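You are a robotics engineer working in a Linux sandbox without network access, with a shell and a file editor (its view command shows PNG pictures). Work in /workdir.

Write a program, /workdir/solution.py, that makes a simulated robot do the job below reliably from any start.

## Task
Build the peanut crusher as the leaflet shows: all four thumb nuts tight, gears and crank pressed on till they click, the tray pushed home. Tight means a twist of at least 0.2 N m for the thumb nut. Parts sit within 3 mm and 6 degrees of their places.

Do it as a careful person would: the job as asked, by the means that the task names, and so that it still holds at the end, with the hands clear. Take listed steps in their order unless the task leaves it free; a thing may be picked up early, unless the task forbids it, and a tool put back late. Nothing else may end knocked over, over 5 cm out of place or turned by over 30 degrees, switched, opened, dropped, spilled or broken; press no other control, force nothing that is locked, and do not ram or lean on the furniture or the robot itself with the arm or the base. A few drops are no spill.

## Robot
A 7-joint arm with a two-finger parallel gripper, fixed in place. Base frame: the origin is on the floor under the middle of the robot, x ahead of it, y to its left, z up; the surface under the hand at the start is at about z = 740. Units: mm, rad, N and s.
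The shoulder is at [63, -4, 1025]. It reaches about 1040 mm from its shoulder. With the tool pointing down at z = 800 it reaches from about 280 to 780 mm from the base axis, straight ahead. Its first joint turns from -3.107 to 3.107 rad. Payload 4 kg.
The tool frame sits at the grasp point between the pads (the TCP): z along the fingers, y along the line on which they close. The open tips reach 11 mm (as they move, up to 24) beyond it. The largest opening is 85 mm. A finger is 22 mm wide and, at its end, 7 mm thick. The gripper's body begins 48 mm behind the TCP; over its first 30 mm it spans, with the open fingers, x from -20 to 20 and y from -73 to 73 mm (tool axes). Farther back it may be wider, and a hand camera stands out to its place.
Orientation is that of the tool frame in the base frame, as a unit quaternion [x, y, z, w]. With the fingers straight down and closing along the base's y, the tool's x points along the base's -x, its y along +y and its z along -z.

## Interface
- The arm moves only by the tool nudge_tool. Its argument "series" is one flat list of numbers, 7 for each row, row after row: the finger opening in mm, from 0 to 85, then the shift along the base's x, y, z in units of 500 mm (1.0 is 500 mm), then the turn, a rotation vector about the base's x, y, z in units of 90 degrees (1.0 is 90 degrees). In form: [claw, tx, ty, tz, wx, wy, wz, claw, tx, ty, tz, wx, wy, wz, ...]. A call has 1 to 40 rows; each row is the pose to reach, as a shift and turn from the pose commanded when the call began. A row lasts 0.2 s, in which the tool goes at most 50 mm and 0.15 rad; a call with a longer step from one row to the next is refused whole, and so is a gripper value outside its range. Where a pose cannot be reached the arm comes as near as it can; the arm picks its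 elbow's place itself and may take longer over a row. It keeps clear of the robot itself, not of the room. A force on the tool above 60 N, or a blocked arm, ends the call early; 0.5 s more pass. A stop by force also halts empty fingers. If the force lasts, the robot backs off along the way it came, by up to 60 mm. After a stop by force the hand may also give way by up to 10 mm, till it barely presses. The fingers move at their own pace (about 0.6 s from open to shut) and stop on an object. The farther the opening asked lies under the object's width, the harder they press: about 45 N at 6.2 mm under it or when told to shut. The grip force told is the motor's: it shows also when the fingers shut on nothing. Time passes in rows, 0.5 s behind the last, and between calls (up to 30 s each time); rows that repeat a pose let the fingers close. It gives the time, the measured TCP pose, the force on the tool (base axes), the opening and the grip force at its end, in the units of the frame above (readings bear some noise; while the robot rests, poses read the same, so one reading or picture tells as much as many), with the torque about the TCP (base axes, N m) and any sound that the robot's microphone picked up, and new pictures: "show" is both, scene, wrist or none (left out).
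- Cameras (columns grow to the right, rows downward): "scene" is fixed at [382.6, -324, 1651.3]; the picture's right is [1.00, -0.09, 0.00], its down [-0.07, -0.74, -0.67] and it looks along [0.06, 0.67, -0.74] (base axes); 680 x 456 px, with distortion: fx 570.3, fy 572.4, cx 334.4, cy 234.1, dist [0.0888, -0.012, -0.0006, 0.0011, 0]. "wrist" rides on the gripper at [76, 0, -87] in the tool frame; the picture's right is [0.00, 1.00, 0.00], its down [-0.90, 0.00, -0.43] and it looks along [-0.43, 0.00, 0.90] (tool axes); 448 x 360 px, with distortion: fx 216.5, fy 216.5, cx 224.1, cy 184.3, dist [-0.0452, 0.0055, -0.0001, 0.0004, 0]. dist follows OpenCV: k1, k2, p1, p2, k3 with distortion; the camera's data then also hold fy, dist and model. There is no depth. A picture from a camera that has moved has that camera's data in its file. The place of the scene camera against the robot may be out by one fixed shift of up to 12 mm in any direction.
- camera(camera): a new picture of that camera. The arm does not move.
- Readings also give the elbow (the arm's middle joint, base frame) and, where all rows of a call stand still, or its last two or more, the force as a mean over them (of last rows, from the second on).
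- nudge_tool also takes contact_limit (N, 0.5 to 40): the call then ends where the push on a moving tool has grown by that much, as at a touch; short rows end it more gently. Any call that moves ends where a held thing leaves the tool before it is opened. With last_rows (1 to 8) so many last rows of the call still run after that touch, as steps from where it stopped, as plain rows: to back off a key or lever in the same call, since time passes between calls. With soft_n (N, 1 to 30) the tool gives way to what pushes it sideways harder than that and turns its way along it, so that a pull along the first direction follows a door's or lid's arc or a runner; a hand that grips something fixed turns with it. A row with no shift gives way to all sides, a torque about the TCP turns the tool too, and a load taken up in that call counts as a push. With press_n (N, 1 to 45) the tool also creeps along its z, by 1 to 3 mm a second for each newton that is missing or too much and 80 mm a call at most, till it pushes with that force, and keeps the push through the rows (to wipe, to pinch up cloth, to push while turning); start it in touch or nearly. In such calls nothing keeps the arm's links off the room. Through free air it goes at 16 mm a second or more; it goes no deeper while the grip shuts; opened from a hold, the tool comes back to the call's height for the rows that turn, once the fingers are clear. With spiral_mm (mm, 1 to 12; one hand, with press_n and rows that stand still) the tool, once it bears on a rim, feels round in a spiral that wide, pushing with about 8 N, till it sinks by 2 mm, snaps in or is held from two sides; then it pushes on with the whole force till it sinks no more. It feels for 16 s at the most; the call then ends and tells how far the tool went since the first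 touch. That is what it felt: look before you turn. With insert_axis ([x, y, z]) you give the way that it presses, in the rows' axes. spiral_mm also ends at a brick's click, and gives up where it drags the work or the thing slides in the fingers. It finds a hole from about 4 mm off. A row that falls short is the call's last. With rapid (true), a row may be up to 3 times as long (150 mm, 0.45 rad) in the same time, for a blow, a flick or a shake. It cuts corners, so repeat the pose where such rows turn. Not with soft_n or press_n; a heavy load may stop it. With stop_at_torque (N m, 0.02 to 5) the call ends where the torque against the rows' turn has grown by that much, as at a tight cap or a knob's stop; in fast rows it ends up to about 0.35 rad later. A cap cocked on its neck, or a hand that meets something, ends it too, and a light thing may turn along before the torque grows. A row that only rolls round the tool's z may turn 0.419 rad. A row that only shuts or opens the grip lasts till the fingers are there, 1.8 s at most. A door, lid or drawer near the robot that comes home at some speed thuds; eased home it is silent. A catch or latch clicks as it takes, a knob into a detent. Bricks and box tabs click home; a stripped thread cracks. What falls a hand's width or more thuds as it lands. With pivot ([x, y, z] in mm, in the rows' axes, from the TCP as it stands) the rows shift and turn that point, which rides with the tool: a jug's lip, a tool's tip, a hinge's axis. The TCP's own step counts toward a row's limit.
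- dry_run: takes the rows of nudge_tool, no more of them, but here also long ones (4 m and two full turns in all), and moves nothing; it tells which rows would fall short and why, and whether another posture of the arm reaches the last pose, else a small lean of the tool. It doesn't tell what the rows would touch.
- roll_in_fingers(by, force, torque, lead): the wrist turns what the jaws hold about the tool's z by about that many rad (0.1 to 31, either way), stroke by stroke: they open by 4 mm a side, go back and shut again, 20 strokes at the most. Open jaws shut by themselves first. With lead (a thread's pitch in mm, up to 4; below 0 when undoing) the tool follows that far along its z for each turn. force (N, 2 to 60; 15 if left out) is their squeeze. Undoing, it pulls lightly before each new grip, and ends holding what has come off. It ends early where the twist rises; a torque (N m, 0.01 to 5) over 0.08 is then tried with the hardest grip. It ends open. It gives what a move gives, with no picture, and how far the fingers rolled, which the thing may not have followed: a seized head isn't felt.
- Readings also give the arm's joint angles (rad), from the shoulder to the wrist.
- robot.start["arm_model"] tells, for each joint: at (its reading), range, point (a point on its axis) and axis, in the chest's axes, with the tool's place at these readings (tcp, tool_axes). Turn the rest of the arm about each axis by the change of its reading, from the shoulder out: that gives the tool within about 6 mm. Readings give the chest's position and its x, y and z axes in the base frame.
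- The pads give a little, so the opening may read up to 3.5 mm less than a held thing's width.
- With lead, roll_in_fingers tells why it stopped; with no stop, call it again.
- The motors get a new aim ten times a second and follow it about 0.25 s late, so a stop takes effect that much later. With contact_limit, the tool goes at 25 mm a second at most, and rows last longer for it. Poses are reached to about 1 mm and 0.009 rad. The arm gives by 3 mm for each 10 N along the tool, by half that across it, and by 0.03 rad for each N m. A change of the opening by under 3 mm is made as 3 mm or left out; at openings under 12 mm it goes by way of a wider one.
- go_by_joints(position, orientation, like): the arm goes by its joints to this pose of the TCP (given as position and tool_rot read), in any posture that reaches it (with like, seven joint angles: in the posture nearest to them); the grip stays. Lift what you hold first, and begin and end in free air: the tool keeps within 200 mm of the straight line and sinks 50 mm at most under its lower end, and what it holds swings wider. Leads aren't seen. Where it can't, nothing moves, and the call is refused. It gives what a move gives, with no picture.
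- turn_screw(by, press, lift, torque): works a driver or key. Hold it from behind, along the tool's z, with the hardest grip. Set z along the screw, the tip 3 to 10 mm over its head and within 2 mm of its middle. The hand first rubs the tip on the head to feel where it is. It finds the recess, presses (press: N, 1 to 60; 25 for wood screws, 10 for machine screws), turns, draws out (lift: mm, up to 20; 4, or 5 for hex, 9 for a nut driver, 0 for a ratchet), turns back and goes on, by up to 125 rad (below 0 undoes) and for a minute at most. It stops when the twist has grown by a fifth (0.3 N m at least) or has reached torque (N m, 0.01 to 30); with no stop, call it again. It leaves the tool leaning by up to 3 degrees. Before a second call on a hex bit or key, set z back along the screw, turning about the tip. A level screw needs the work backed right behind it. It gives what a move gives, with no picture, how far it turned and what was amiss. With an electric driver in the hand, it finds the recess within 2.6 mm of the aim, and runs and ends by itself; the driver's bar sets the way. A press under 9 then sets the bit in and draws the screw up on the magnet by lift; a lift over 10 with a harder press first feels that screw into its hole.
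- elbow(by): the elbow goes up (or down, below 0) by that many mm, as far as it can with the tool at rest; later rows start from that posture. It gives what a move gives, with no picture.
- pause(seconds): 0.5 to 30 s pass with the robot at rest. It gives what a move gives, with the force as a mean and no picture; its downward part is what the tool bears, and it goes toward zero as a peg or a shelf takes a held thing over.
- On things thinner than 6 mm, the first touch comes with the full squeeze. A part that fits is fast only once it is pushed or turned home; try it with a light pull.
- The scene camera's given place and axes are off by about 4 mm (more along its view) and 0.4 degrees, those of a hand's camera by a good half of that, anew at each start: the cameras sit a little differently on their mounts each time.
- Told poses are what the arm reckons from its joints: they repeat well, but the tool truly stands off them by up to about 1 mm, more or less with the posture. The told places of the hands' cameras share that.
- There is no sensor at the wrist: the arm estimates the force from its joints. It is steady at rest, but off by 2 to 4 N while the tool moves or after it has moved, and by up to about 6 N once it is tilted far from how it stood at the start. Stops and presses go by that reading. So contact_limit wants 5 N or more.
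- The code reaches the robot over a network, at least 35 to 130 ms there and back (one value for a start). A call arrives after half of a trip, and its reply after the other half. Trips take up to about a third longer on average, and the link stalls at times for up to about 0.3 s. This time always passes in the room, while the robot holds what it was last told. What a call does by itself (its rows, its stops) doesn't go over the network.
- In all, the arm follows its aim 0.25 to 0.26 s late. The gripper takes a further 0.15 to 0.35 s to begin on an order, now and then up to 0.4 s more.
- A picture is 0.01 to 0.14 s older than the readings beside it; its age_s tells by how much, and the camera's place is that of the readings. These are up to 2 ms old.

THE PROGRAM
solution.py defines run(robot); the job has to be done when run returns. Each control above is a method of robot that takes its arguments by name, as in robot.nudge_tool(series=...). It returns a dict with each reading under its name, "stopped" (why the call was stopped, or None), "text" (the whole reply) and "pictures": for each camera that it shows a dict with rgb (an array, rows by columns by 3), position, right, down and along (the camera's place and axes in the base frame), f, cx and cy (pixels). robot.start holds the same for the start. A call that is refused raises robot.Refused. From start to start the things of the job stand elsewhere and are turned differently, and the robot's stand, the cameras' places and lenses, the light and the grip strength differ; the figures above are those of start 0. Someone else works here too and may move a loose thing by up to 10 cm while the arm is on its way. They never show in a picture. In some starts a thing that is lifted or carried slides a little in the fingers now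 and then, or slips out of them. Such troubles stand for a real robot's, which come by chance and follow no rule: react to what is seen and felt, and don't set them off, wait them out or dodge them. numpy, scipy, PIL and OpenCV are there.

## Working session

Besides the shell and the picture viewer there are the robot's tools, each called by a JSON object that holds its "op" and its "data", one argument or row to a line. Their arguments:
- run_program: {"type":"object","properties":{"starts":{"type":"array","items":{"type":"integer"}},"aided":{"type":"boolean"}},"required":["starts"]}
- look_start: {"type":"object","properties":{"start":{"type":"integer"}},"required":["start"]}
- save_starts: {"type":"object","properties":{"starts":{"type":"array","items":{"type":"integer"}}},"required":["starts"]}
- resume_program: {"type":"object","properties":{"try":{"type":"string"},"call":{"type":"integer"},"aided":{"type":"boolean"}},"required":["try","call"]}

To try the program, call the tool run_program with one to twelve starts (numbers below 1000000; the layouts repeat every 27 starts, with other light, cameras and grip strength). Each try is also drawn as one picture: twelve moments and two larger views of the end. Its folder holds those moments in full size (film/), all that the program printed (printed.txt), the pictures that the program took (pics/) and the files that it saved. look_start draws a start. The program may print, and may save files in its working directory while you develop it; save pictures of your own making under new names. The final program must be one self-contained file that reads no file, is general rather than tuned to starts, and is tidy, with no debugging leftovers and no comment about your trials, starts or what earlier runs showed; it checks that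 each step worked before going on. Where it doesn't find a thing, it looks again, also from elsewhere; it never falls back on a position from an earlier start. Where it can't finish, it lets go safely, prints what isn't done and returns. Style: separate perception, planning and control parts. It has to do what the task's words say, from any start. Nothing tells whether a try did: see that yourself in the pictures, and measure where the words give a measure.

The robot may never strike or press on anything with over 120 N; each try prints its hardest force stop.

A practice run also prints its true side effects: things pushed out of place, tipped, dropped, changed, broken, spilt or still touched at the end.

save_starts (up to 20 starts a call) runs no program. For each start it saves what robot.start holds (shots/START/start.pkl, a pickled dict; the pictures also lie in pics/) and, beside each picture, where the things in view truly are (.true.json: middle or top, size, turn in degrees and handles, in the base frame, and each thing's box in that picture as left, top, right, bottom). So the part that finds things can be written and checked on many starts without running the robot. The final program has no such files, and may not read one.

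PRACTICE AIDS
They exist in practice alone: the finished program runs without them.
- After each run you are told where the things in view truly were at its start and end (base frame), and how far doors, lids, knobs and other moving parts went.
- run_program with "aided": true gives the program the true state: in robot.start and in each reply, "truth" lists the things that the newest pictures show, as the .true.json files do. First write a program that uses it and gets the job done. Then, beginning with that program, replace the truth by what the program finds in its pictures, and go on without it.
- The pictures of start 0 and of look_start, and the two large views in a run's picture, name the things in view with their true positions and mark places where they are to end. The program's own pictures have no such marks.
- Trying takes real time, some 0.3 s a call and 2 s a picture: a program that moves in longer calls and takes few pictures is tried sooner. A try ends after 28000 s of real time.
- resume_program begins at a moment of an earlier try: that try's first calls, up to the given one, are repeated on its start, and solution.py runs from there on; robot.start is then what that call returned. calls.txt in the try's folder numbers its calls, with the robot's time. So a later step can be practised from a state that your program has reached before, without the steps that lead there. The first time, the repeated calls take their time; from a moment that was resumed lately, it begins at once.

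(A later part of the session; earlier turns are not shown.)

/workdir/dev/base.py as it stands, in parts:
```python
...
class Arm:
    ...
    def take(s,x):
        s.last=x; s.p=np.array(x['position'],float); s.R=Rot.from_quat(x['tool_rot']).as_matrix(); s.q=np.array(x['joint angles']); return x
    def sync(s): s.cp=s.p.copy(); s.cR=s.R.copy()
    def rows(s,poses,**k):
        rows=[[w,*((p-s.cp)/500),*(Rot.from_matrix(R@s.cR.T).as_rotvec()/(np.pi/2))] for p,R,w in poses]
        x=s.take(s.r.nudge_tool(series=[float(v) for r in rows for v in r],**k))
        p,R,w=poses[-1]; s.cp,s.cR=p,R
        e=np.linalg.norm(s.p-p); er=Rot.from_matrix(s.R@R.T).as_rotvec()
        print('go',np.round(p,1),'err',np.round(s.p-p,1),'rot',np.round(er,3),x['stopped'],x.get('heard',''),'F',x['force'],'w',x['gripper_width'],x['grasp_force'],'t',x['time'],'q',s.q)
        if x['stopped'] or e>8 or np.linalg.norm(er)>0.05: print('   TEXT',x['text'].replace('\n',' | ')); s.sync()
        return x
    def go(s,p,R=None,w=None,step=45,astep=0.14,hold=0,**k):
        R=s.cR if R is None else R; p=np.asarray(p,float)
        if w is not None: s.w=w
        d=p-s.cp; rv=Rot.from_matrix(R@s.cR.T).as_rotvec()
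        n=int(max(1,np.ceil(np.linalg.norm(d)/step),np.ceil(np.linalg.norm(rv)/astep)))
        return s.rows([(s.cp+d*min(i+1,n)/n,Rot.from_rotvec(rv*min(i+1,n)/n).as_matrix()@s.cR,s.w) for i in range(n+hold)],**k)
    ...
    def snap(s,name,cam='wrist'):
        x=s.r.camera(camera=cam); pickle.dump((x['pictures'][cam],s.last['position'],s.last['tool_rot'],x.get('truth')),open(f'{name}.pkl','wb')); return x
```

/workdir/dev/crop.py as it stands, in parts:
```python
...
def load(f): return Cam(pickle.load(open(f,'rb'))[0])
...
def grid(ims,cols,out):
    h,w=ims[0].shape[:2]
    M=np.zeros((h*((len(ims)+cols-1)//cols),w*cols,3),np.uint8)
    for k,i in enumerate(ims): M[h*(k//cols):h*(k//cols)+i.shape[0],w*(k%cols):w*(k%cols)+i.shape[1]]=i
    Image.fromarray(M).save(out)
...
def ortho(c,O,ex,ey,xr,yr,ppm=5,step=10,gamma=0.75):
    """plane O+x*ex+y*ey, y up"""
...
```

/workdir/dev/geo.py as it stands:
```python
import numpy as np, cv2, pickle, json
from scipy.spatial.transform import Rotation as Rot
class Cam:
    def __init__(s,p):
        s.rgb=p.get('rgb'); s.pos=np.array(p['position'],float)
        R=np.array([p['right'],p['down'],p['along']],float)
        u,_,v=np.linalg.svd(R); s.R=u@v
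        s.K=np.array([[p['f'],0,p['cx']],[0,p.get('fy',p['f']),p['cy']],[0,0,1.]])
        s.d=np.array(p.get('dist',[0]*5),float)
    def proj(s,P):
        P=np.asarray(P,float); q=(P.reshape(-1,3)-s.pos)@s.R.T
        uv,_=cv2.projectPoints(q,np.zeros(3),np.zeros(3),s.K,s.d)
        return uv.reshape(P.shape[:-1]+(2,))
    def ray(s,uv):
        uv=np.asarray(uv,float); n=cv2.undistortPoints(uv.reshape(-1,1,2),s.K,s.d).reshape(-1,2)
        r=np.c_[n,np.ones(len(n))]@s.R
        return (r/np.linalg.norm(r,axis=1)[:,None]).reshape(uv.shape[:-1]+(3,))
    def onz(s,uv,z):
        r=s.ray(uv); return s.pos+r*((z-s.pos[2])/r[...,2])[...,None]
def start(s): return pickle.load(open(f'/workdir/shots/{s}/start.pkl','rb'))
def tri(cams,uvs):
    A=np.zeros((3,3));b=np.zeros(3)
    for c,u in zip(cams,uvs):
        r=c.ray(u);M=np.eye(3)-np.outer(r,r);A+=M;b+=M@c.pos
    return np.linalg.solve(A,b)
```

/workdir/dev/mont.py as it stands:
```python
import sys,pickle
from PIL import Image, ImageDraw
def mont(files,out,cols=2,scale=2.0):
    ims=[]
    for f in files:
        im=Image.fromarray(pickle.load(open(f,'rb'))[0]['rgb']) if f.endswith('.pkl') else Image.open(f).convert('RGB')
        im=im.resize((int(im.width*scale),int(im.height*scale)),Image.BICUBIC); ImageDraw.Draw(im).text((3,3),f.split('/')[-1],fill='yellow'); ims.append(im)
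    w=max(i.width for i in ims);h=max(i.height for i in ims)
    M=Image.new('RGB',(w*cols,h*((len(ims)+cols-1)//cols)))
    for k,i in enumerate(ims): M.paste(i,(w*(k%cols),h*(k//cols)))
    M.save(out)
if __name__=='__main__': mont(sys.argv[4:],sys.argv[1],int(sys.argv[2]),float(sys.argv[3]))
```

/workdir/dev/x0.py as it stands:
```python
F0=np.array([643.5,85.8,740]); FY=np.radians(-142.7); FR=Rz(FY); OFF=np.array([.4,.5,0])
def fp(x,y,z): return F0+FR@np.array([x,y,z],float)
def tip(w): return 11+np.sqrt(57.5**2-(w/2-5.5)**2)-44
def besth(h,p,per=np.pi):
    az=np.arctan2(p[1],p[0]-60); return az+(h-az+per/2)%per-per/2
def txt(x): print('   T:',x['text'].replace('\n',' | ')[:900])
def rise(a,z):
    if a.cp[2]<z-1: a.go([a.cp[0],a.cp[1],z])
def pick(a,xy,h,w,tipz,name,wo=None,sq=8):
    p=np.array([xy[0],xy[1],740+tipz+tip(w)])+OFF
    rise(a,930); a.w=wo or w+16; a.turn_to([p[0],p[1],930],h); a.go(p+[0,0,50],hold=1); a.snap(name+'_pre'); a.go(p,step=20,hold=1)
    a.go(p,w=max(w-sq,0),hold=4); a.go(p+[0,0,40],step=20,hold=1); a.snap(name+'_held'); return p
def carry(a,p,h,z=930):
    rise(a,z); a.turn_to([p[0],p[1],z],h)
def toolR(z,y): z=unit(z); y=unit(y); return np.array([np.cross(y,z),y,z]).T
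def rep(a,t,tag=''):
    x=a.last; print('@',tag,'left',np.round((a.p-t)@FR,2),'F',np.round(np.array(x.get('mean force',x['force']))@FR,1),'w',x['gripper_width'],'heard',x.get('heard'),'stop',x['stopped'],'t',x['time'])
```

View /workdir/runs/013_start114/film/11_433s.png

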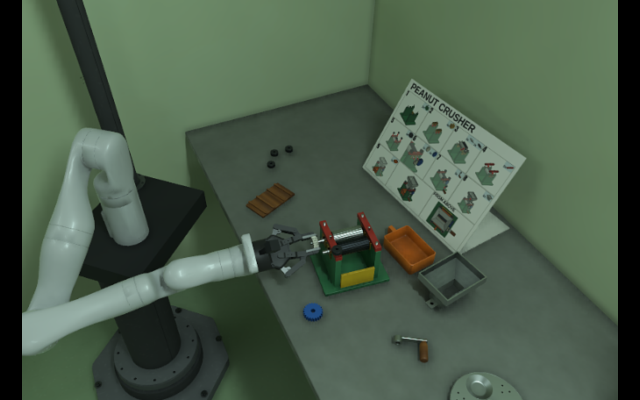

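```bash
cd /workdir/dev; python3 - <<'E'
from crop import *
ims=[]
for n,P in(('011_start114/white_pre',(506,189,752)),('010_start114/bar1_done',(609,-79,752)),('011_start114/blue_pre',(609,-79,752)),('011_start114/blue_held',(609,-79,792))):
    c=load(f'../runs/{n}.pkl'); ims.append(ortho(c,P,(1,0,0),(0,1,0),(-40,40),(-40,40)))
a=load('../runs/011_start114/white_sc.pkl');b=load('../runs/011_start114/blue_sc.pkl'); print(a.pos,b.pos)
d=np.clip(128+2*(a.rgb.astype(int)-b.rgb),0,255).astype(np.uint8)
grid(ims,4,'/tmp/a.png'); Image.fromarray(cv2.resize(d,None,fx=1.6,fy=1.6)).save('/tmp/b.png')
for n in('011_start114/white_pre','011_start114/blue_pre','011_start114/blue_done'):
    print([(t['name'],t['centre']) for t in pickle.load(open(f'../runs/{n}.pkl','rb'))[3] if t['name'] in('crusher frame','large blue gear','hopper','crank','catch tray','small white gear')])
E
```

```text
[ 851.8 -769.2 1817.8] [ 851.8 -769.2 1817.8]
[('crusher frame', [644.0, 84.0, 805.0]), ('hopper', [900.0, 81.0, 780.0]), ('catch tray', [773.0, 186.0, 760.0]), ('small white gear', [506.0, 189.0, 746.0]), ('large blue gear', [609.0, -79.0, 746.0])]
[('crusher frame', [656.0, 90.0, 805.0]), ('hopper', [900.0, 81.0, 780.0]), ('catch tray', [773.0, 186.0, 760.0]), ('small white gear', [588.0, 61.0, 841.0]), ('large blue gear', [609.0, -79.0, 746.0]), ('crank', [847.0, -97.0, 750.0])]
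[('crusher frame', [666.0, 95.0, 805.0]), ('hopper', [900.0, 81.0, 780.0]), ('catch tray', [773.0, 186.0, 760.0]), ('small white gear', [599.0, 65.0, 841.0]), ('large blue gear', [206.0, -19.0, 83.0])]
```

View /tmp/a.png

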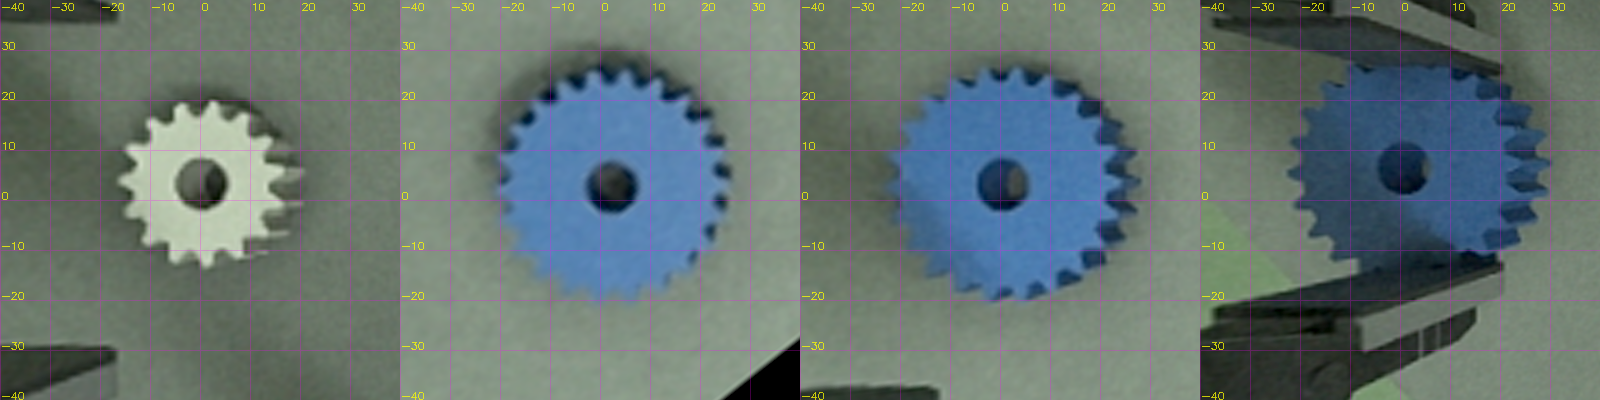

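View /tmp/b.png

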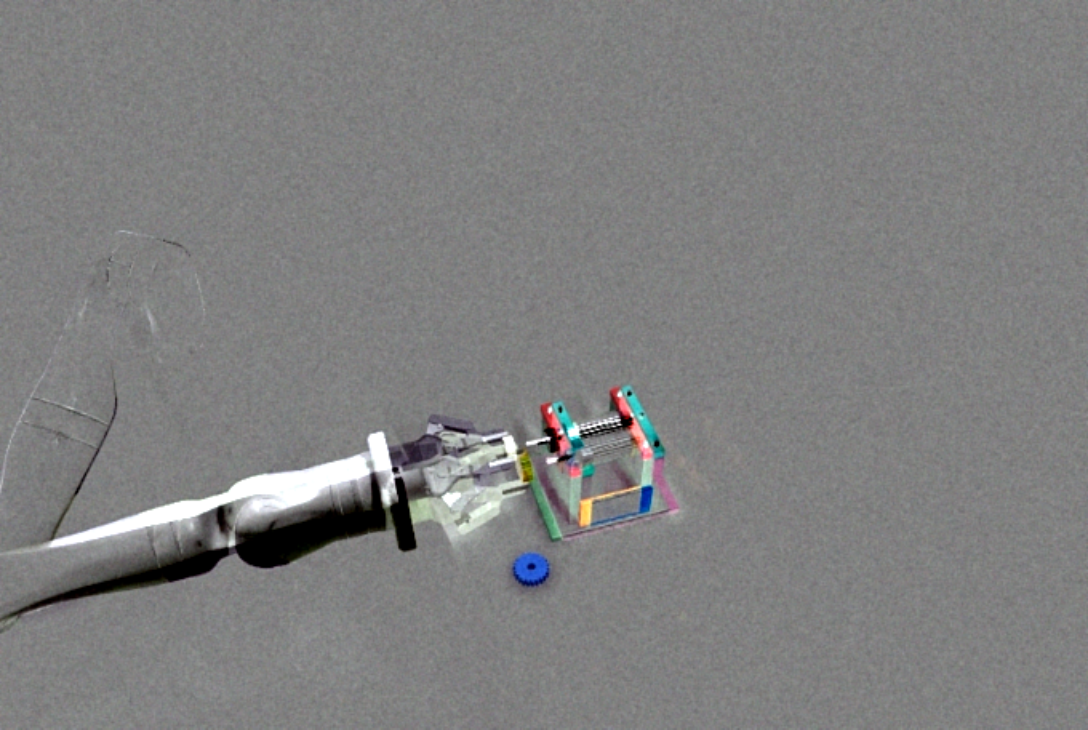

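```bash
cd /workdir/dev; python3 - <<'E'
from crop import *
for n in('012_start114/pressed','012_start114/pulled','013_start114/pressed','013_start114/pulled'):
    d=pickle.load(open(f'../runs/{n}.pkl','rb'))
    print(n,d[1],d[2],[(t['name'][-6:],t['centre'],t['yaw'],t['tilt']) for t in d[3] if t['name'] in('crusher frame','hopper','small white gear','long silver roller')])
E
grep TEXT ../runs/013_start114/log.txt | cut -c1-900
```

```text
012_start114/pressed [561.2, 43.9, 841.5] [0.706, 0.043, 0.589, -0.391] [(' frame', [644.0, 84.0, 805.0], -143.0, 0), ('roller', [621.0, 90.0, 841.0], 127.0, 90), ('hopper', [900.0, 81.0, 780.0], -127.0, 0), ('e gear', [576.0, 56.0, 841.0], 125.0, 91)]
012_start114/pulled [555.9, 41.2, 841.6] [0.706, 0.044, 0.588, -0.393] [(' frame', [644.0, 84.0, 805.0], -143.0, 0), ('roller', [620.0, 90.0, 841.0], 126.0, 90), ('hopper', [900.0, 81.0, 780.0], -127.0, 0), ('e gear', [571.0, 53.0, 841.0], 125.0, 91)]
013_start114/pressed [567.2, 51.0, 838.1] [0.699, 0.044, 0.596, -0.393] [(' frame', [646.0, 86.0, 805.0], -144.0, 0), ('roller', [623.0, 91.0, 841.0], 125.0, 90), ('hopper', [900.0, 81.0, 780.0], -127.0, 0), ('e gear', [578.0, 58.0, 841.0], 126.0, 90)]
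013_start114/pulled [555.9, 42.0, 838.7] [0.706, 0.043, 0.588, -0.393] [(' frame', [646.0, 86.0, 805.0], -144.0, 0), ('roller', [621.0, 90.0, 841.0], 127.0, 90), ('hopper', [900.0, 81.0, 780.0], -127.0, 0), ('e gear', [567.0, 49.0, 841.0], 130.0, 89)]
   TEXT time: 420.7 | position: [561.0, 44.2, 841.0] | tool_rot: [0.703, 0.043, 0.591, -0.393] | force: [-16.2, -10.2, 6.7] | mean force: [-13.33, -9.55, 7.36] | moment: [-0.11, 0.17, -0.29] | gripper_width: 28.1 | grasp_force: 46.2 | joint angles: [-1.468, 2.145, -1.265, 2.176, -0.033, -0.152, 1.721] | elbow: [87.0, -356.0, 801.0] | joints allow a turn about the tool's z of: [5.236, -2.967] | chest position: [-0.3, -0.3, 1024.7] | chest axes: [[1.0, 0.0, 0.0005], [0.0, 1.0, 0.0003], [-0.0005, -0.0003, 1.0]]
   TEXT time: 430.1 | position: [565.7, 50.9, 838.6] | tool_rot: [0.704, 0.044, 0.589, -0.394] | force: [3.9, 1.6, 6.8] | mean force: [4.06, 1.59, 6.93] | moment: [-0.27, 0.53, -0.06] | gripper_width: 27.7 | grasp_force: 45.8 | joint angles: [-1.445, 2.154, -1.271, 2.169, -0.024, -0.162, 1.714] | elbow: [94.9, -353.0, 798.0] | joints allow a turn about the tool's z of: [5.236, -2.967] | chest position: [-0.1, -0.1, 1024.8] | chest axes: [[1.0, 0.0, 0.0], [0.0, 1.0, 0.0], [0.0, 0.0, 1.0]]
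```

```bash
cd /workdir/runs; ls 012_start114/film 013_start114/film | tr '\n' ' '; python3 - <<'E'
import numpy as np,glob
from PIL import Image
a=np.array(Image.open(sorted(glob.glob('012_start114/film/*'))[-1]).convert('RGB')).astype(int);b=np.array(Image.open(sorted(glob.glob('013_start114/film/*'))[-1]).convert('RGB'))
Image.fromarray(np.clip(128+3*(a-b),0,255).astype(np.uint8)).resize((1280,800)).save('/tmp/b.png')
E
```

```text
012_start114/film: 00_386s.png 01_386s.png 02_404s.png 03_404s.png 04_404s.png 05_404s.png 06_425s.png 07_425s.png 08_425s.png 09_425s.png 10_432s.png 11_432s.png  013_start114/film: 00_404s.png 01_404s.png 02_404s.png 03_404s.png 04_404s.png 05_404s.png 06_426s.png 07_426s.png 08_426s.png 09_426s.png 10_433s.png 11_433s.png 
```

View /tmp/b.png

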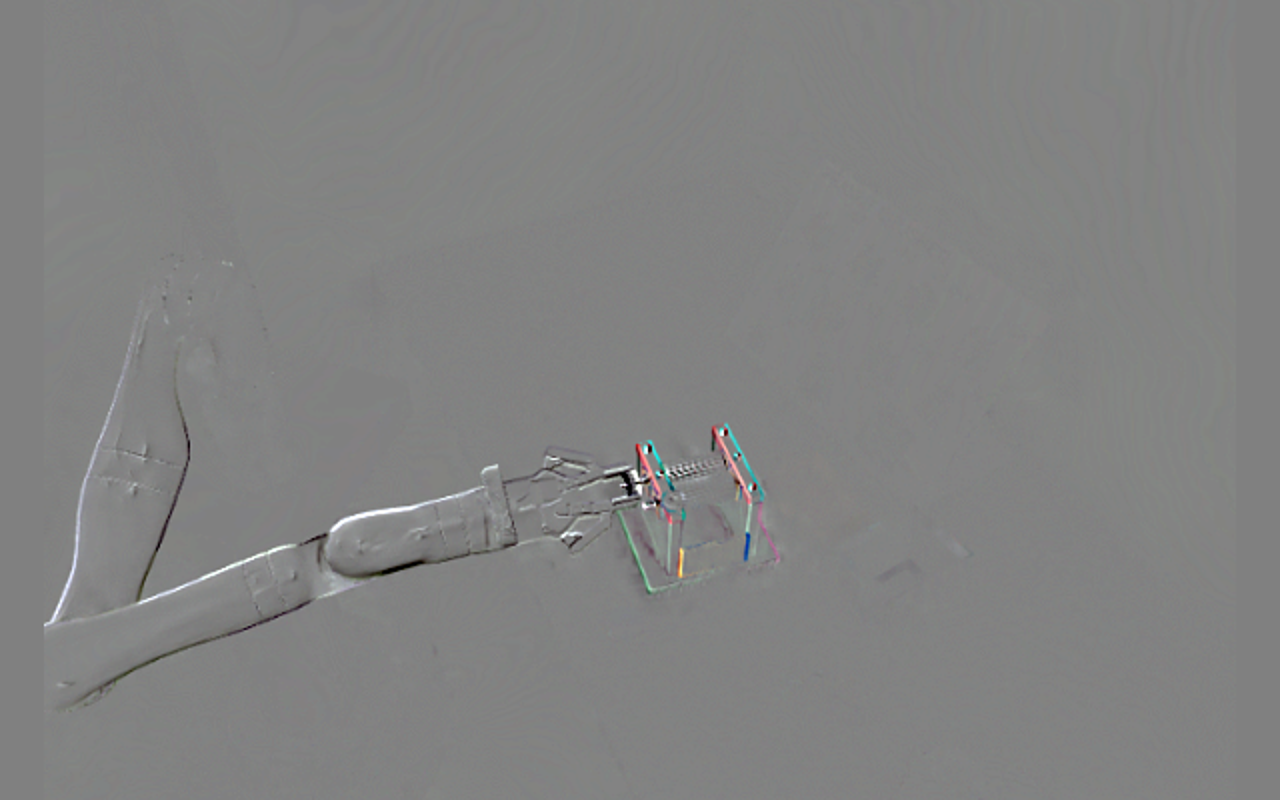

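```bash
cd /workdir/runs; python3 - <<'E'
import numpy as np,glob,cv2
def L(r): return cv2.imread(sorted(glob.glob(r+'/film/*'))[-1]).astype(np.float32)
a=L('012_start114')
def shift(b,box):
    x0,y0,x1,y1=box; A=cv2.resize(a,None,fx=8,fy=8,interpolation=cv2.INTER_CUBIC);B=cv2.resize(b,None,fx=8,fy=8,interpolation=cv2.INTER_CUBIC)
    T=A[y0*8:y1*8,x0*8:x1*8];S=B[(y0-12)*8:(y1+12)*8,(x0-12)*8:(x1+12)*8]
    m=cv2.matchTemplate(S,T,cv2.TM_CCOEFF_NORMED); j=np.unravel_index(m.argmax(),m.shape); return (j[1]/8-12,j[0]/8-12,round(float(m.max()),2))
for r in('013_start114','011_start114'):
    b=L(r); print(r,'yellow',shift(b,(335,262,382,292)),'bar',shift(b,(352,208,386,254)),'hand',shift(b,(232,226,285,278)))
E
```

```text
013_start114 yellow (np.float64(1.0), np.float64(-0.25), 1.0) bar (np.float64(0.75), np.float64(-0.125), 0.98) hand (np.float64(0.25), np.float64(0.625), 1.0)
011_start114 yellow (np.float64(11.5), np.float64(-1.5), 0.97) bar (np.float64(9.375), np.float64(-1.375), 0.86) hand (np.float64(-5.5), np.float64(-12.0), 0.12)
```

```bash
cd /workdir/runs; python3 - <<'E'
import numpy as np,glob,cv2
def L(r): return cv2.imread(sorted(glob.glob(r+'/film/*'))[-1])
cv2.imwrite('/tmp/b.png',np.vstack([cv2.resize(L(r)[215:290,215:350],None,fx=7,fy=7,interpolation=cv2.INTER_CUBIC) for r in('012_start114','013_start114')]))
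E
cd ../dev; python3 mont.py /tmp/a.png 2 1.8 ../runs/012_start114/pulled.pkl ../runs/013_start114/pulled.pkl
```

```text
(no output)
```

View /tmp/b.png

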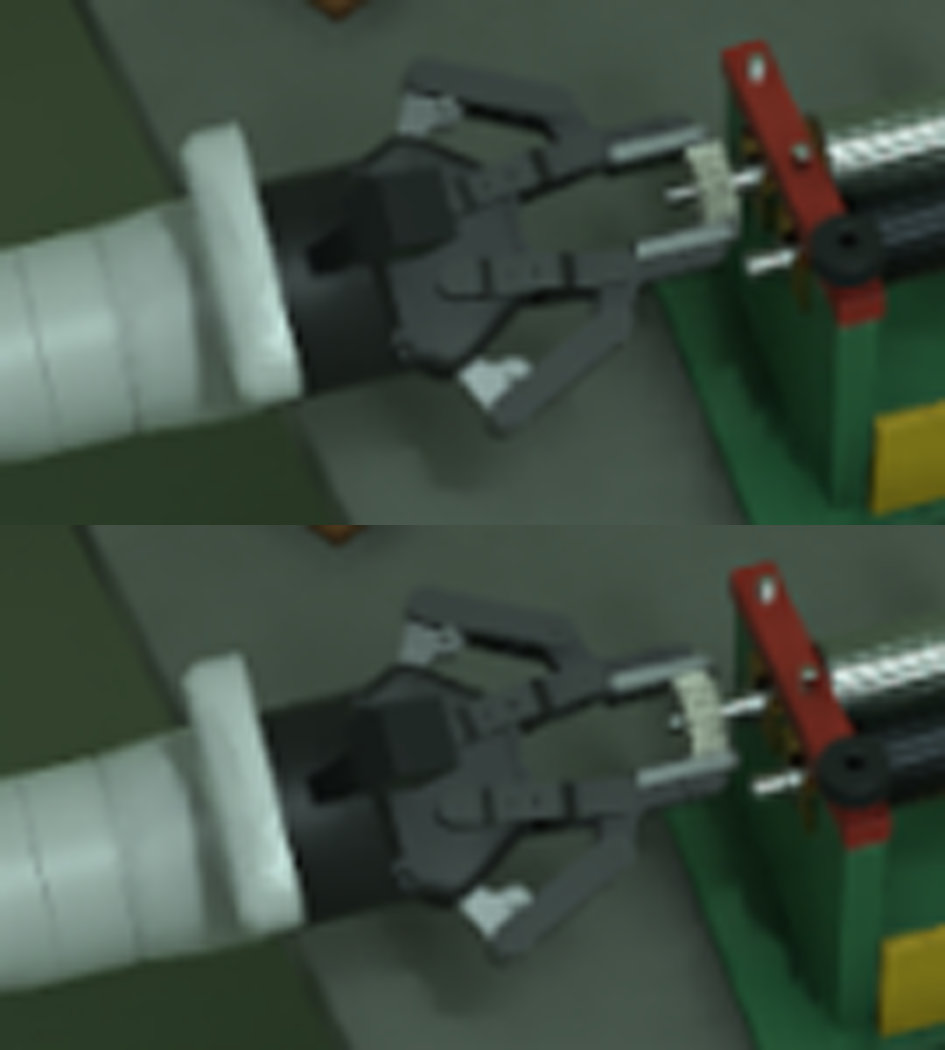

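View /tmp/a.png

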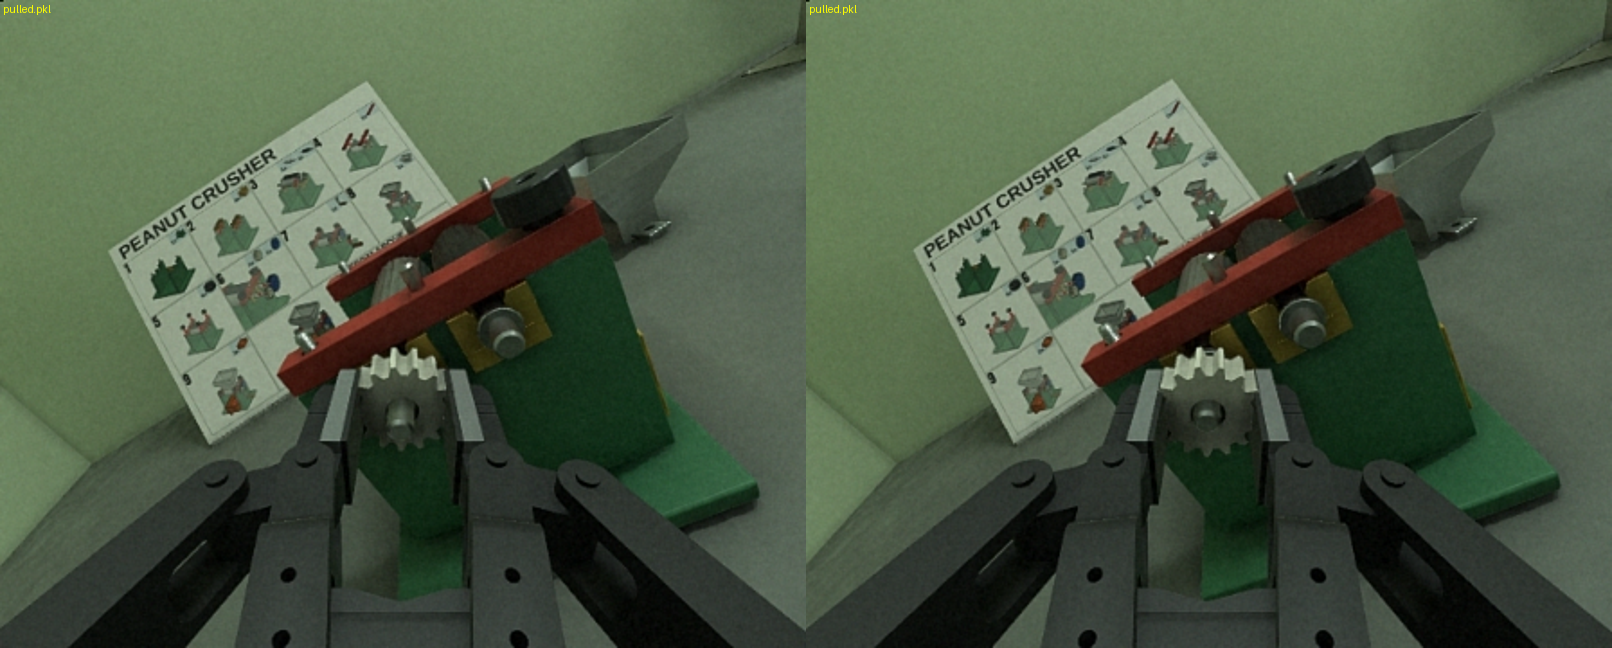

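```bash
cd /workdir/dev
sed -i "s/if x\['stopped'\] or e>8 or np.linalg.norm(er)>0.05:/if x['stopped'] or 'out of reach' in x['text']:/" base.py
cat > e10.py <<'E'
def run(robot):
    import contextlib
    global F0
    F0=np.array([643.6,84.9,740])
    with open('log.txt','w') as f, contextlib.redirect_stdout(f):
        a=Arm(robot); X,Y,Z=FR.T; rise(a,950)
        for k,(xy,sx,sy) in enumerate((((294,443),-1,-1),((306,387),1,-1),((330,477),-1,1))):
            pick(a,xy,besth(0,xy),24,4,f'nut{k+1}',sq=8)
            t=fp(sx*50.5,sy*48,131+4+tip(24)); carry(a,t,besth(FY+np.pi/2,t)); a.go(t+[0,0,10],hold=1); a.snap(f'nut{k+1}_hover')
            x=a.go(t+[0,0,-10],step=3,contact_limit=6); rep(a,t,'touch')
            for i in range(4):
                x=a.take(robot.roll_in_fingers(by=31,lead=1.1,torque=0.3)); a.sync(); rep(a,t,(x['fingers rolled'],x['strokes']))
                if x['stopped']: break
            a.snap(f'nut{k+1}_done'); a.w=36; rise(a,950)
        xy=(506,189); pick(a,xy,besth(0,xy),30,2,'white',sq=14); w=a.last['gripper_width']; rise(a,950)
        ang=60; tx=np.cos(np.radians(ang))*Z+np.sin(np.radians(ang))*Y; R=toolR(-X,np.cross(-X,tx))
        t=fp(65+2+tip(w),-18.7,101); h=t+X*45
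        x=a.take(robot.go_by_joints(position=list(h+[0,0,70]),orientation=list(Rot.from_matrix(R).as_quat()),like=[-.6,.8,0,2.3,-1.7,1.6,0])); txt(x); a.cp=h+[0,0,70]; a.cR=R
        a.go(h,R,hold=1); a.snap('white_hover'); a.snap('white_sc','scene')
        a.go(t+X*14,hold=2); a.go(t,step=4,hold=2); rep(a,t)
        for d in(-3,-5,-7,0): a.go(t+X*d,hold=4); rep(a,t,d)
        a.snap('white_on')
E
cat base.py x0.py e10.py > ../solution.py
```

```text
(no output)
```

{"op": "resume_program", "data": {
  "try": "010_start114",
  "call": 160,
  "aided": true
}}

```text
start 114: the program ran to its end; ended at 1018 s after 71 calls; force stops 0; side effects: pc small is still touched; picture: runs/014_start114/film.png
truly, at the start (base frame, mm): crusher frame middle [643.0, 85.0, 805.0], turned -143.0 degrees; bearing block middle [306.0, 148.0, 752.0], turned 97.0 degrees; bearing block middle [387.0, 401.0, 752.0], turned 0.0 degrees; bearing block middle [442.0, 118.0, 752.0], turned -80.0 degrees; bearing block middle [209.0, 310.0, 752.0], turned -105.0 degrees; long silver roller middle [364.0, 207.0, 765.0], turned -113.0 degrees; short black roller middle [384.0, 276.0, 765.0], turned -113.0 degrees; clamp bar middle [512.0, 291.0, 751.0], turned -140.0 degrees; clamp bar middle [409.0, 554.0, 751.0], turned -112.0 degrees; hopper middle [900.0, 81.0, 780.0], turned -127.0 degrees; catch tray middle [773.0, 186.0, 760.0], turned -129.0 degrees; thumb nut middle [476.0, 411.0, 747.0], turned -62.0 degrees; thumb nut middle [294.0, 443.0, 747.0], turned -123.0 degrees; thumb nut middle [306.0, 387.0, 747.0], turned -63.0 degrees; thumb nut middle [330.0, 477.0, 747.0], turned 1.0 degrees; small white gear middle [506.0, 189.0, 746.0], turned -166.0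 degrees
truly, at the end (base frame, mm): crusher frame middle [644.0, 84.0, 805.0], turned -143.0 degrees; bearing block middle [694.0, 100.0, 840.0], turned -143.0 degrees; bearing block middle [592.0, 69.0, 840.0], turned -143.0 degrees; bearing block middle [615.0, 39.0, 840.0], turned -143.0 degrees; long silver roller middle [620.0, 90.0, 841.0], turned 127.0 degrees; short black roller middle [649.0, 65.0, 841.0], turned -52.0 degrees; clamp bar middle [683.0, 115.0, 863.0], turned -143.0 degrees; clamp bar middle [604.0, 54.0, 863.0], turned -142.0 degrees; hopper middle [900.0, 81.0, 780.0], turned -127.0 degrees; catch tray middle [773.0, 186.0, 760.0], turned -129.0 degrees; thumb nut middle [633.0, 16.0, 871.0], turned 174.0 degrees; thumb nut middle [655.0, 153.0, 871.0], turned 167.0 degrees; thumb nut middle [575.0, 92.0, 871.0], turned -129.0 degrees; thumb nut middle [713.0, 76.0, 871.0], turned -74.0 degrees; small white gear middle [574.0, 56.0, 841.0], turned 125.0 degrees; large blue gear middle [609.0, -79.0, 746.0], turned 12.0 degrees
```

```bash
cd /workdir/runs/014_start114 && grep '^@\|T:' log.txt | cut -c1-700; tail -8 log.txt | grep ^go | cut -c1-200; tail -2 calls.txt
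```

```text
@ touch left [-0.2  -0.24  0.07] F [ 1.1 -2.1  3.4] w 25.0 heard None stop stopped in row 6: the force on the tool changed by as much as was asked; the commanded pose now lies on the row's line, as far along as the tool got t 406.2
@ (14.486, 6) left [ 0.22  0.82 -2.63] F [0.6 0.6 0.9] w 37.4 heard None stop None t 467.4
@ (15.708, 6) left [ 0.74  0.17 -5.53] F [-0.3 -3.3  2.3] w 35.5 heard None stop None t 537.6
@ (7.854, 5) left [ 0.08  0.8  -6.73] F [ 0.2 -2.1  1.1] w 36.3 heard None stop the twist at the wrist rose to the torque asked for t 587.8
@ touch left [-0.46  0.32 -1.13] F [ 1.  -2.3  2.2] w 25.0 heard None stop stopped in row 6: the force on the tool changed by as much as was asked; the commanded pose now lies on the row's line, as far along as the tool got t 605.7
@ (15.01, 6) left [-0.02 -0.26 -3.83] F [-1.4 -0.8  0.6] w 37.1 heard None stop None t 667.5
@ (15.708, 6) left [-0.36 -0.38 -6.53] F [-0.9 -2.   0.8] w 36.7 heard None stop None t 739.2
@ (6.772, 5) left [ 0.41 -0.84 -7.63] F [ 1.1 -2.   1.8] w 36.3 heard None stop the twist at the wrist rose to the torque asked for t 788.8
@ touch left [ 0.41  1.1  -1.43] F [-0.5 -2.3  1.6] w 24.2 heard None stop stopped in row 7: the force on the tool changed by as much as was asked; the commanded pose now lies on the row's line, as far along as the tool got t 805.9
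@ (14.486, 6) left [ 0.    0.4  -4.73] F [ 1.4 -0.2 -0.3] w 35.5 heard None stop None t 866.4
@ (15.708, 6) left [ 0.    0.4  -8.53] F [ 2.6 -3.4  1.2] w 36.3 heard None stop None t 938.5
@ (7.418, 5) left [ 0.88  0.23 -8.83] F [-0.6 -2.4 -0.5] w 36.3 heard None stop the twist at the wrist rose to the torque asked for t 988.4
   T: time: 1007.9 | position: [524.8, 17.3, 911.5] | tool_rot: [0.692, -0.139, 0.467, -0.532] | force: [1.4, 0.8, -1.3] | moment: [-0.11, 0.17, 0.04] | gripper_width: 28.1 | grasp_force: 45.6 | joint angles: [-0.641, 1.119, 0.031, 2.353, -1.813, 1.684, 2.407] | elbow: [360.1, -231.0, 1208.2] | chest position: [0.2, 0.0, 1024.7] | chest axes: [[1.0, 0.0, 0.0], [0.0, 1.0, 0.0], [0.0, 0.0, 1.0]]
@  left [0.29 0.56 0.5 ] F [ 1.2 -1.   1.9] w 27.7 heard None stop None t 1012.0
@ -3 left [-2.61  0.88  0.7 ] F [ 0.5 -0.5  2.3] w 27.7 heard None stop None t 1013.6
@ -5 left [-3.11  0.88  0.7 ] F [ 4.8 -1.7  3.1] w 27.7 heard None stop None t 1015.1
@ -7 left [-3.19  0.94  0.7 ] F [ 7.7 -1.3  3.6] w 27.7 heard None stop None t 1016.7
@ 0 left [-1.2  -0.07  0.5 ] F [-2.5 -0.4  3.9] w 27.7 heard None stop None t 1018.2
go [562.4  46.5 841. ] err [ 0.2 -0.9  0.7] rot [ 0.002 -0.004  0.001] None  F [-0.6, 0.1, 2.2] w 27.7 45.7 t 1013.6 q [-0.548  1.312 -0.047  2.201 -1.943  1.672  2.456]
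go [564.   47.7 841. ] err [-1.  -1.8  0.7] rot [ 0.002 -0.003  0.003] None  F [-4.8, -1.6, 3.0] w 27.7 45.6 t 1015.1 q [-0.546  1.311 -0.047  2.201 -1.944  1.669  2.454]
go [565.6  49.  841. ] err [-2.5 -3.1  0.7] rot [ 0.    -0.002 -0.001] None  F [-6.8, -3.6, 3.5] w 27.7 45.3 t 1016.7 q [-0.546  1.309 -0.047  2.201 -1.948  1.669  2.454]
go [560.   44.7 841. ] err [0.9 0.8 0.5] rot [ 0.003 -0.003  0.   ] None  F [1.7, 1.9, 4.1] w 27.7 46.3 t 1018.2 q [-0.55   1.312 -0.044  2.204 -1.939  1.674  2.459]
230 1018.2 s nudge_tool
231 1018.3 s camera
```

```bash
cd /workdir/dev && cat > e11.py <<'E'
def run(robot):
    import contextlib
    global F0
    F0=np.array([643.6,84.9,740])
    with open('log.txt','w') as f, contextlib.redirect_stdout(f):
        a=Arm(robot); X,Y,Z=FR.T; a.w=16; w=28.1
        t=fp(65+2+tip(w),-18.7,101); a.cp=t.copy()
        a.go(t-X*4,hold=2); rep(a,t); a.go(t-X*3,w=36,hold=3); rep(a,t); a.go(t+X*16,hold=1); a.snap('free'); a.go(a.cp,w=13,hold=3)
        t=fp(77+tip(13),-18.7,101)
        for d in (0,-2,-4,-6,-8,-10,-12,-14):
            a.go(t+X*d,hold=4); rep(a,t,d)
            if a.last.get('heard') or a.last['stopped']: break
        a.snap('pushed')
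        if not a.last.get('heard'):
            for k in (10,14,18):
                t=a.p.copy(); a.go(a.p+X*3,hold=3); rep(a,t,'back')
                x=a.rows([(t-X*k,a.cR,13)]*2+[(t+X*3,a.cR,13)]*2); rep(a,t,('jab',k))
                if x.get('heard'): break
                a.go(t-X*20,step=3,contact_limit=6); rep(a,t,'touch')
        a.go(a.p+X*40,hold=1); a.snap('after')
E
cat base.py x0.py e11.py > ../solution.py
```

```text
(no output)
```

{"op": "resume_program", "data": {
  "try": "014_start114",
  "call": 231,
  "aided": true
}}

```text
start 114: the program ran to its end; ended at 1051 s after 25 calls; force stops 0; side effects: none; picture: runs/015_start114/film.png
truly, at the start (base frame, mm): crusher frame middle [643.0, 85.0, 805.0], turned -143.0 degrees; bearing block middle [306.0, 148.0, 752.0], turned 97.0 degrees; bearing block middle [387.0, 401.0, 752.0], turned 0.0 degrees; bearing block middle [442.0, 118.0, 752.0], turned -80.0 degrees; bearing block middle [209.0, 310.0, 752.0], turned -105.0 degrees; long silver roller middle [364.0, 207.0, 765.0], turned -113.0 degrees; short black roller middle [384.0, 276.0, 765.0], turned -113.0 degrees; clamp bar middle [512.0, 291.0, 751.0], turned -140.0 degrees; clamp bar middle [409.0, 554.0, 751.0], turned -112.0 degrees; hopper middle [900.0, 81.0, 780.0], turned -127.0 degrees; catch tray middle [773.0, 186.0, 760.0], turned -129.0 degrees; thumb nut middle [476.0, 411.0, 747.0], turned -62.0 degrees; thumb nut middle [294.0, 443.0, 747.0], turned -123.0 degrees; thumb nut middle [306.0, 387.0, 747.0], turned -63.0 degrees; thumb nut middle [330.0, 477.0, 747.0], turned 1.0 degrees; small white gear middle [506.0, 189.0, 746.0], turned -166.0 degrees
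truly, at the end (base frame, mm): crusher frame middle [662.0, 97.0, 805.0], turned -145.0 degrees; bearing block middle [713.0, 110.0, 840.0], turned -145.0 degrees; bearing block middle [610.0, 83.0, 840.0], turned -145.0 degrees; bearing block middle [631.0, 53.0, 840.0], turned -145.0 degrees; long silver roller middle [639.0, 103.0, 841.0], turned 125.0 degrees; short black roller middle [666.0, 77.0, 841.0], turned -55.0 degrees; clamp bar middle [703.0, 126.0, 863.0], turned -145.0 degrees; clamp bar middle [621.0, 68.0, 863.0], turned -144.0 degrees; hopper middle [900.0, 81.0, 780.0], turned -127.0 degrees; catch tray middle [773.0, 186.0, 760.0], turned -129.0 degrees; thumb nut middle [648.0, 29.0, 871.0], turned 172.0 degrees; thumb nut middle [676.0, 164.0, 871.0], turned 165.0 degrees; thumb nut middle [594.0, 108.0, 871.0], turned -132.0 degrees; thumb nut middle [731.0, 85.0, 871.0], turned -77.0 degrees; small white gear middle [594.0, 70.0, 841.0], turned 126.0 degrees; large blue gear middle [609.0, -79.0, 746.0], turned 12.0 degrees
```

```bash
cd /workdir/runs/015_start114 && grep '^@\|T:' log.txt | cut -c1-170; tail -2 calls.txt
```

```text
@  left [-0.84  0.4   0.5 ] F [ 5.6 -1.7  2. ] w 28.1 heard None stop None t 1019.4
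@  left [-2.88  0.2   0.6 ] F [-1.  -1.  -1.1] w 35.9 heard None stop None t 1021.4
@ 0 left [-0.03  0.24 -0.1 ] F [-1.2 -0.1 -0.3] w 12.9 heard None stop None t 1025.7
@ -2 left [-0.47  0.32 -0.2 ] F [ 3.1 -0.7  1. ] w 12.9 heard None stop None t 1027.2
@ -4 left [-0.58  0.66 -0.3 ] F [ 6.6 -1.7  1.7] w 12.9 heard None stop None t 1028.8
@ -6 left [-0.68  0.86 -0.4 ] F [11.8 -2.3  2.4] w 12.9 heard None stop None t 1030.3
@ -8 left [-0.84  0.98 -0.4 ] F [16.8 -2.7  3.1] w 13.3 heard None stop None t 1031.9
@ -10 left [-1.    1.11 -0.4 ] F [21.7 -3.3  3.8] w 13.3 heard None stop None t 1033.4
@ -12 left [-5.12  0.98 -0.2 ] F [14.9 -4.6  3.4] w 13.3 heard None stop None t 1035.0
@ -14 left [-5.14  1.12 -0.3 ] F [18.9 -5.6  3.7] w 13.3 heard None stop None t 1036.5
@ back left [ 2.6  -0.22 -0.1 ] F [-0.  -0.8 -0. ] w 12.9 heard None stop None t 1037.9
@ ('jab', 10) left [ 2.88 -0.18 -0.1 ] F [ 1.5 -1.2 -0.1] w 12.9 heard None stop None t 1039.2
@ touch left [-0.23  0.68  0.3 ] F [-0.6 -0.  -0.2] w 12.9 heard None stop stopped in row 4: the force on the tool changed by as much as was asked; the commanded pose now
@ back left [ 2.5  -0.02  0.  ] F [-0.2 -1.5  1.5] w 12.9 heard None stop None t 1042.0
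@ ('jab', 14) left [ 2.14  0.   -0.4 ] F [-1.7 -2.4 -0.4] w 12.9 heard None stop None t 1043.3
@ touch left [-7.08  0.11 -0.3 ] F [-0.4 -1.1 -0.1] w 12.9 heard None stop stopped in row 5: the force on the tool changed by as much as was asked; the commanded pose now
@ back left [ 2.81 -1.26 -0.1 ] F [-1.5  0.1 -1.3] w 12.9 heard None stop None t 1046.2
@ ('jab', 18) left [ 2.59 -1.22  0.  ] F [-1.5 -1.  -0.1] w 12.9 heard None stop None t 1047.6
@ touch left [-10.98  -0.56  -0.2 ] F [ 0.7 -1.4  0.6] w 12.9 heard None stop stopped in row 7: the force on the tool changed by as much as was asked; the commanded pose 
255 1050.5 s nudge_tool
256 1050.5 s camera
```

```bash
cd /workdir/dev
cat > e11.py <<'E'
def run(robot):
    import contextlib
    global F0
    F0=np.array([643.6,84.9,740])
    with open('log.txt','w') as f, contextlib.redirect_stdout(f):
        a=Arm(robot); X,Y,Z=FR.T; a.w=16; w=28.1
        t=fp(65+2+tip(w),-18.7,101); a.cp=t.copy()
        a.go(t-X*4,hold=2); a.go(t-X*3,w=36,hold=3); a.go(t+X*16,hold=1); a.go(a.cp,w=13,hold=3)
        t=fp(77+tip(13),-18.7,101); c=a.cR[:,1]*np.sign(a.cR[2,1])
        def pull(s):
            a.go(t+X*(4+s),hold=2); a.go(a.cp,w=38,hold=3); a.go(t+X*(s-8),hold=2); a.go(a.cp,w=16,hold=4); rep(a,t,'grip')
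            for d in(-6,-4,-2): a.go(t+X*(d+s),hold=3); rep(a,t,('pull',d))
            a.go(t+X*(s-9),hold=3); rep(a,t,'again'); a.go(t+X*(s-8),w=38,hold=3); a.go(t+X*(6+s),hold=1); a.go(a.cp,w=13,hold=3)
        for d in (0,-6,-9.5):
            a.go(t+X*d,hold=6); rep(a,t,d)
        pull((a.p-t)@X+1)
        for d,dn in ((0,0),(0,4),(-4,7),(-8,10),(-10,12),(-12,13),(-14,14),(-16,15),(-18,16),(-20,17)):
            a.go(t+X*d-c*dn*.5-Z*dn*.5,hold=5); rep(a,t,(d,dn))
            if a.last.get('heard') or a.last['stopped']: break
        a.snap('pushed'); s=(a.p-t)@X+1.5
        if a.last['stopped']: a.sync()
        a.go(t+X*(s+2),hold=3); rep(a,t,'off')
        pull(s)
        a.go(a.p+X*40,hold=1); a.snap('after')
E
cat base.py x0.py e11.py > ../solution.py
```

```text
(no output)
```

{"op": "resume_program", "data": {
  "try": "014_start114",
  "call": 231,
  "aided": true
}}

```text
start 114: the program ran to its end; ended at 1082 s after 43 calls; force stops 0; side effects: none; picture: runs/016_start114/film.png
truly, at the start (base frame, mm): crusher frame middle [643.0, 85.0, 805.0], turned -143.0 degrees; bearing block middle [306.0, 148.0, 752.0], turned 97.0 degrees; bearing block middle [387.0, 401.0, 752.0], turned 0.0 degrees; bearing block middle [442.0, 118.0, 752.0], turned -80.0 degrees; bearing block middle [209.0, 310.0, 752.0], turned -105.0 degrees; long silver roller middle [364.0, 207.0, 765.0], turned -113.0 degrees; short black roller middle [384.0, 276.0, 765.0], turned -113.0 degrees; clamp bar middle [512.0, 291.0, 751.0], turned -140.0 degrees; clamp bar middle [409.0, 554.0, 751.0], turned -112.0 degrees; hopper middle [900.0, 81.0, 780.0], turned -127.0 degrees; catch tray middle [773.0, 186.0, 760.0], turned -129.0 degrees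; thumb nut middle [476.0, 411.0, 747.0], turned -62.0 degrees; thumb nut middle [294.0, 443.0, 747.0], turned -123.0 degrees; thumb nut middle [306.0, 387.0, 747.0], turned -63.0 degrees; thumb nut middle [330.0, 477.0, 747.0], turned 1.0 degrees; small white gear middle [506.0, 189.0, 746.0], turned -166.0 degrees
truly, at the end (base frame, mm): crusher frame middle [653.0, 88.0, 805.0], turned -143.0 degrees; bearing block middle [703.0, 103.0, 840.0], turned -143.0 degrees; bearing block middle [601.0, 73.0, 840.0], turned -143.0 degrees; bearing block middle [624.0, 43.0, 840.0], turned -143.0 degrees; long silver roller middle [630.0, 94.0, 841.0], turned 127.0 degrees; short black roller middle [658.0, 69.0, 841.0], turned -53.0 degrees; clamp bar middle [692.0, 119.0, 863.0], turned -143.0 degrees; clamp bar middle [613.0, 57.0, 863.0], turned -142.0 degrees; hopper middle [900.0, 81.0, 780.0], turned -127.0 degrees; catch tray middle [773.0, 186.0, 760.0], turned -129.0 degrees; thumb nut middle [642.0, 19.0, 871.0], turned 174.0 degrees; thumb nut middle [664.0, 156.0, 871.0], turned 167.0 degrees; thumb nut middle [584.0, 96.0, 871.0], turned -129.0 degrees; thumb nut middle [722.0, 80.0, 871.0], turned -74.0 degrees; small white gear middle [585.0, 60.0, 841.0], turned 127.0 degrees; large blue gear middle [609.0, -79.0, 746.0], turned 12.0 degrees
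```

```bash
cd /workdir/runs/016_start114 && grep '^@\|T:' log.txt | cut -c1-190; tail -2 calls.txt
```

```text
@ 0 left [-0.31  0.2   0.2 ] F [-0.5 -0.2 -0.2] w 12.9 heard None stop None t 1026.0
@ -6 left [-0.76  0.92 -0.1 ] F [13.5 -3.5  0.3] w 12.9 heard None stop None t 1028.0
@ -9.5 left [-0.94  1.18 -0.2 ] F [21.6 -4.2  1.5] w 13.3 heard None stop None t 1029.9
@ grip left [-8.11 -0.14  0.2 ] F [-1.5  0.1 -0.4] w 28.1 heard None stop None t 1035.9
@ ('pull', -6) left [-5.87  0.16  0.  ] F [-0.1 -1.  -0.7] w 28.1 heard None stop None t 1037.2
@ ('pull', -4) left [-4.11  0.33  0.3 ] F [ 0.2 -0.4  0.3] w 28.1 heard None stop None t 1038.6
@ ('pull', -2) left [-2.23 -0.35  0.3 ] F [ 0.1 -0.3 -0.5] w 28.1 heard None stop None t 1039.9
@ again left [-8.01  0.16  0.2 ] F [ 1.9 -0.5 -0.6] w 28.1 heard None stop None t 1041.3
@ (0, 0) left [ 0.03 -0.18 -0.1 ] F [ 1.   1.9 -0.5] w 12.9 heard None stop None t 1047.5
@ (0, 4) left [ 0.06  0.68 -2.5 ] F [-1.6 -1.   2.6] w 13.3 heard None stop None t 1049.2
@ (-4, 7) left [-0.46  1.32 -2.8 ] F [ 9.3 -3.8  8.4] w 14.0 heard None stop None t 1051.0
@ (-8, 10) left [-0.62  1.44 -2.3 ] F [18.6 -6.6 15. ] w 12.1 heard None stop None t 1052.7
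@ (-10, 12) left [-0.72  1.64 -2.6 ] F [24.4 -9.  18.7] w 12.5 heard None stop None t 1054.4
@ (-12, 13) left [-0.78  1.56 -2.7 ] F [29.6 -9.5 19.6] w 12.5 heard None stop None t 1056.2
@ (-14, 14) left [-4.97  2.49 -2.9 ] F [25.4 -8.4 20.9] w 12.5 heard None stop None t 1057.9
@ (-16, 15) left [-5.05  2.56 -3.2 ] F [30.6 -9.9 22.8] w 12.9 heard None stop None t 1059.7
@ (-18, 16) left [-5.13  2.62 -3.4 ] F [ 36.  -10.4  25. ] w 13.3 heard None stop None t 1061.4
@ (-20, 17) left [-10.12   4.15  -3.5 ] F [25.2 -6.2 24.1] w 12.9 heard None stop None t 1063.2
@ off left [-6.83 -0.11  0.1 ] F [-0.  -1.2 -0.9] w 13.3 heard None stop None t 1065.1
@ grip left [-16.45  -0.2    0.6 ] F [ 0.8 -0.8  0.2] w 28.1 heard None stop None t 1071.0
@ ('pull', -6) left [-14.17   0.32   0.3 ] F [ 0.7 -1.4 -1. ] w 28.1 heard None stop None t 1072.4
@ ('pull', -4) left [-12.51  -0.31  -0.1 ] F [-1.6 -0.5  0.2] w 28.1 heard None stop None t 1073.7
@ ('pull', -2) left [-10.25  -0.15   0.  ] F [-1.1  1.5 -1.8] w 28.1 heard None stop None t 1075.1
@ again left [-16.51   0.22   0.1 ] F [ 2.1 -1.5 -0.1] w 28.1 heard None stop None t 1076.4
273 1081.6 s nudge_tool
274 1081.7 s camera
```

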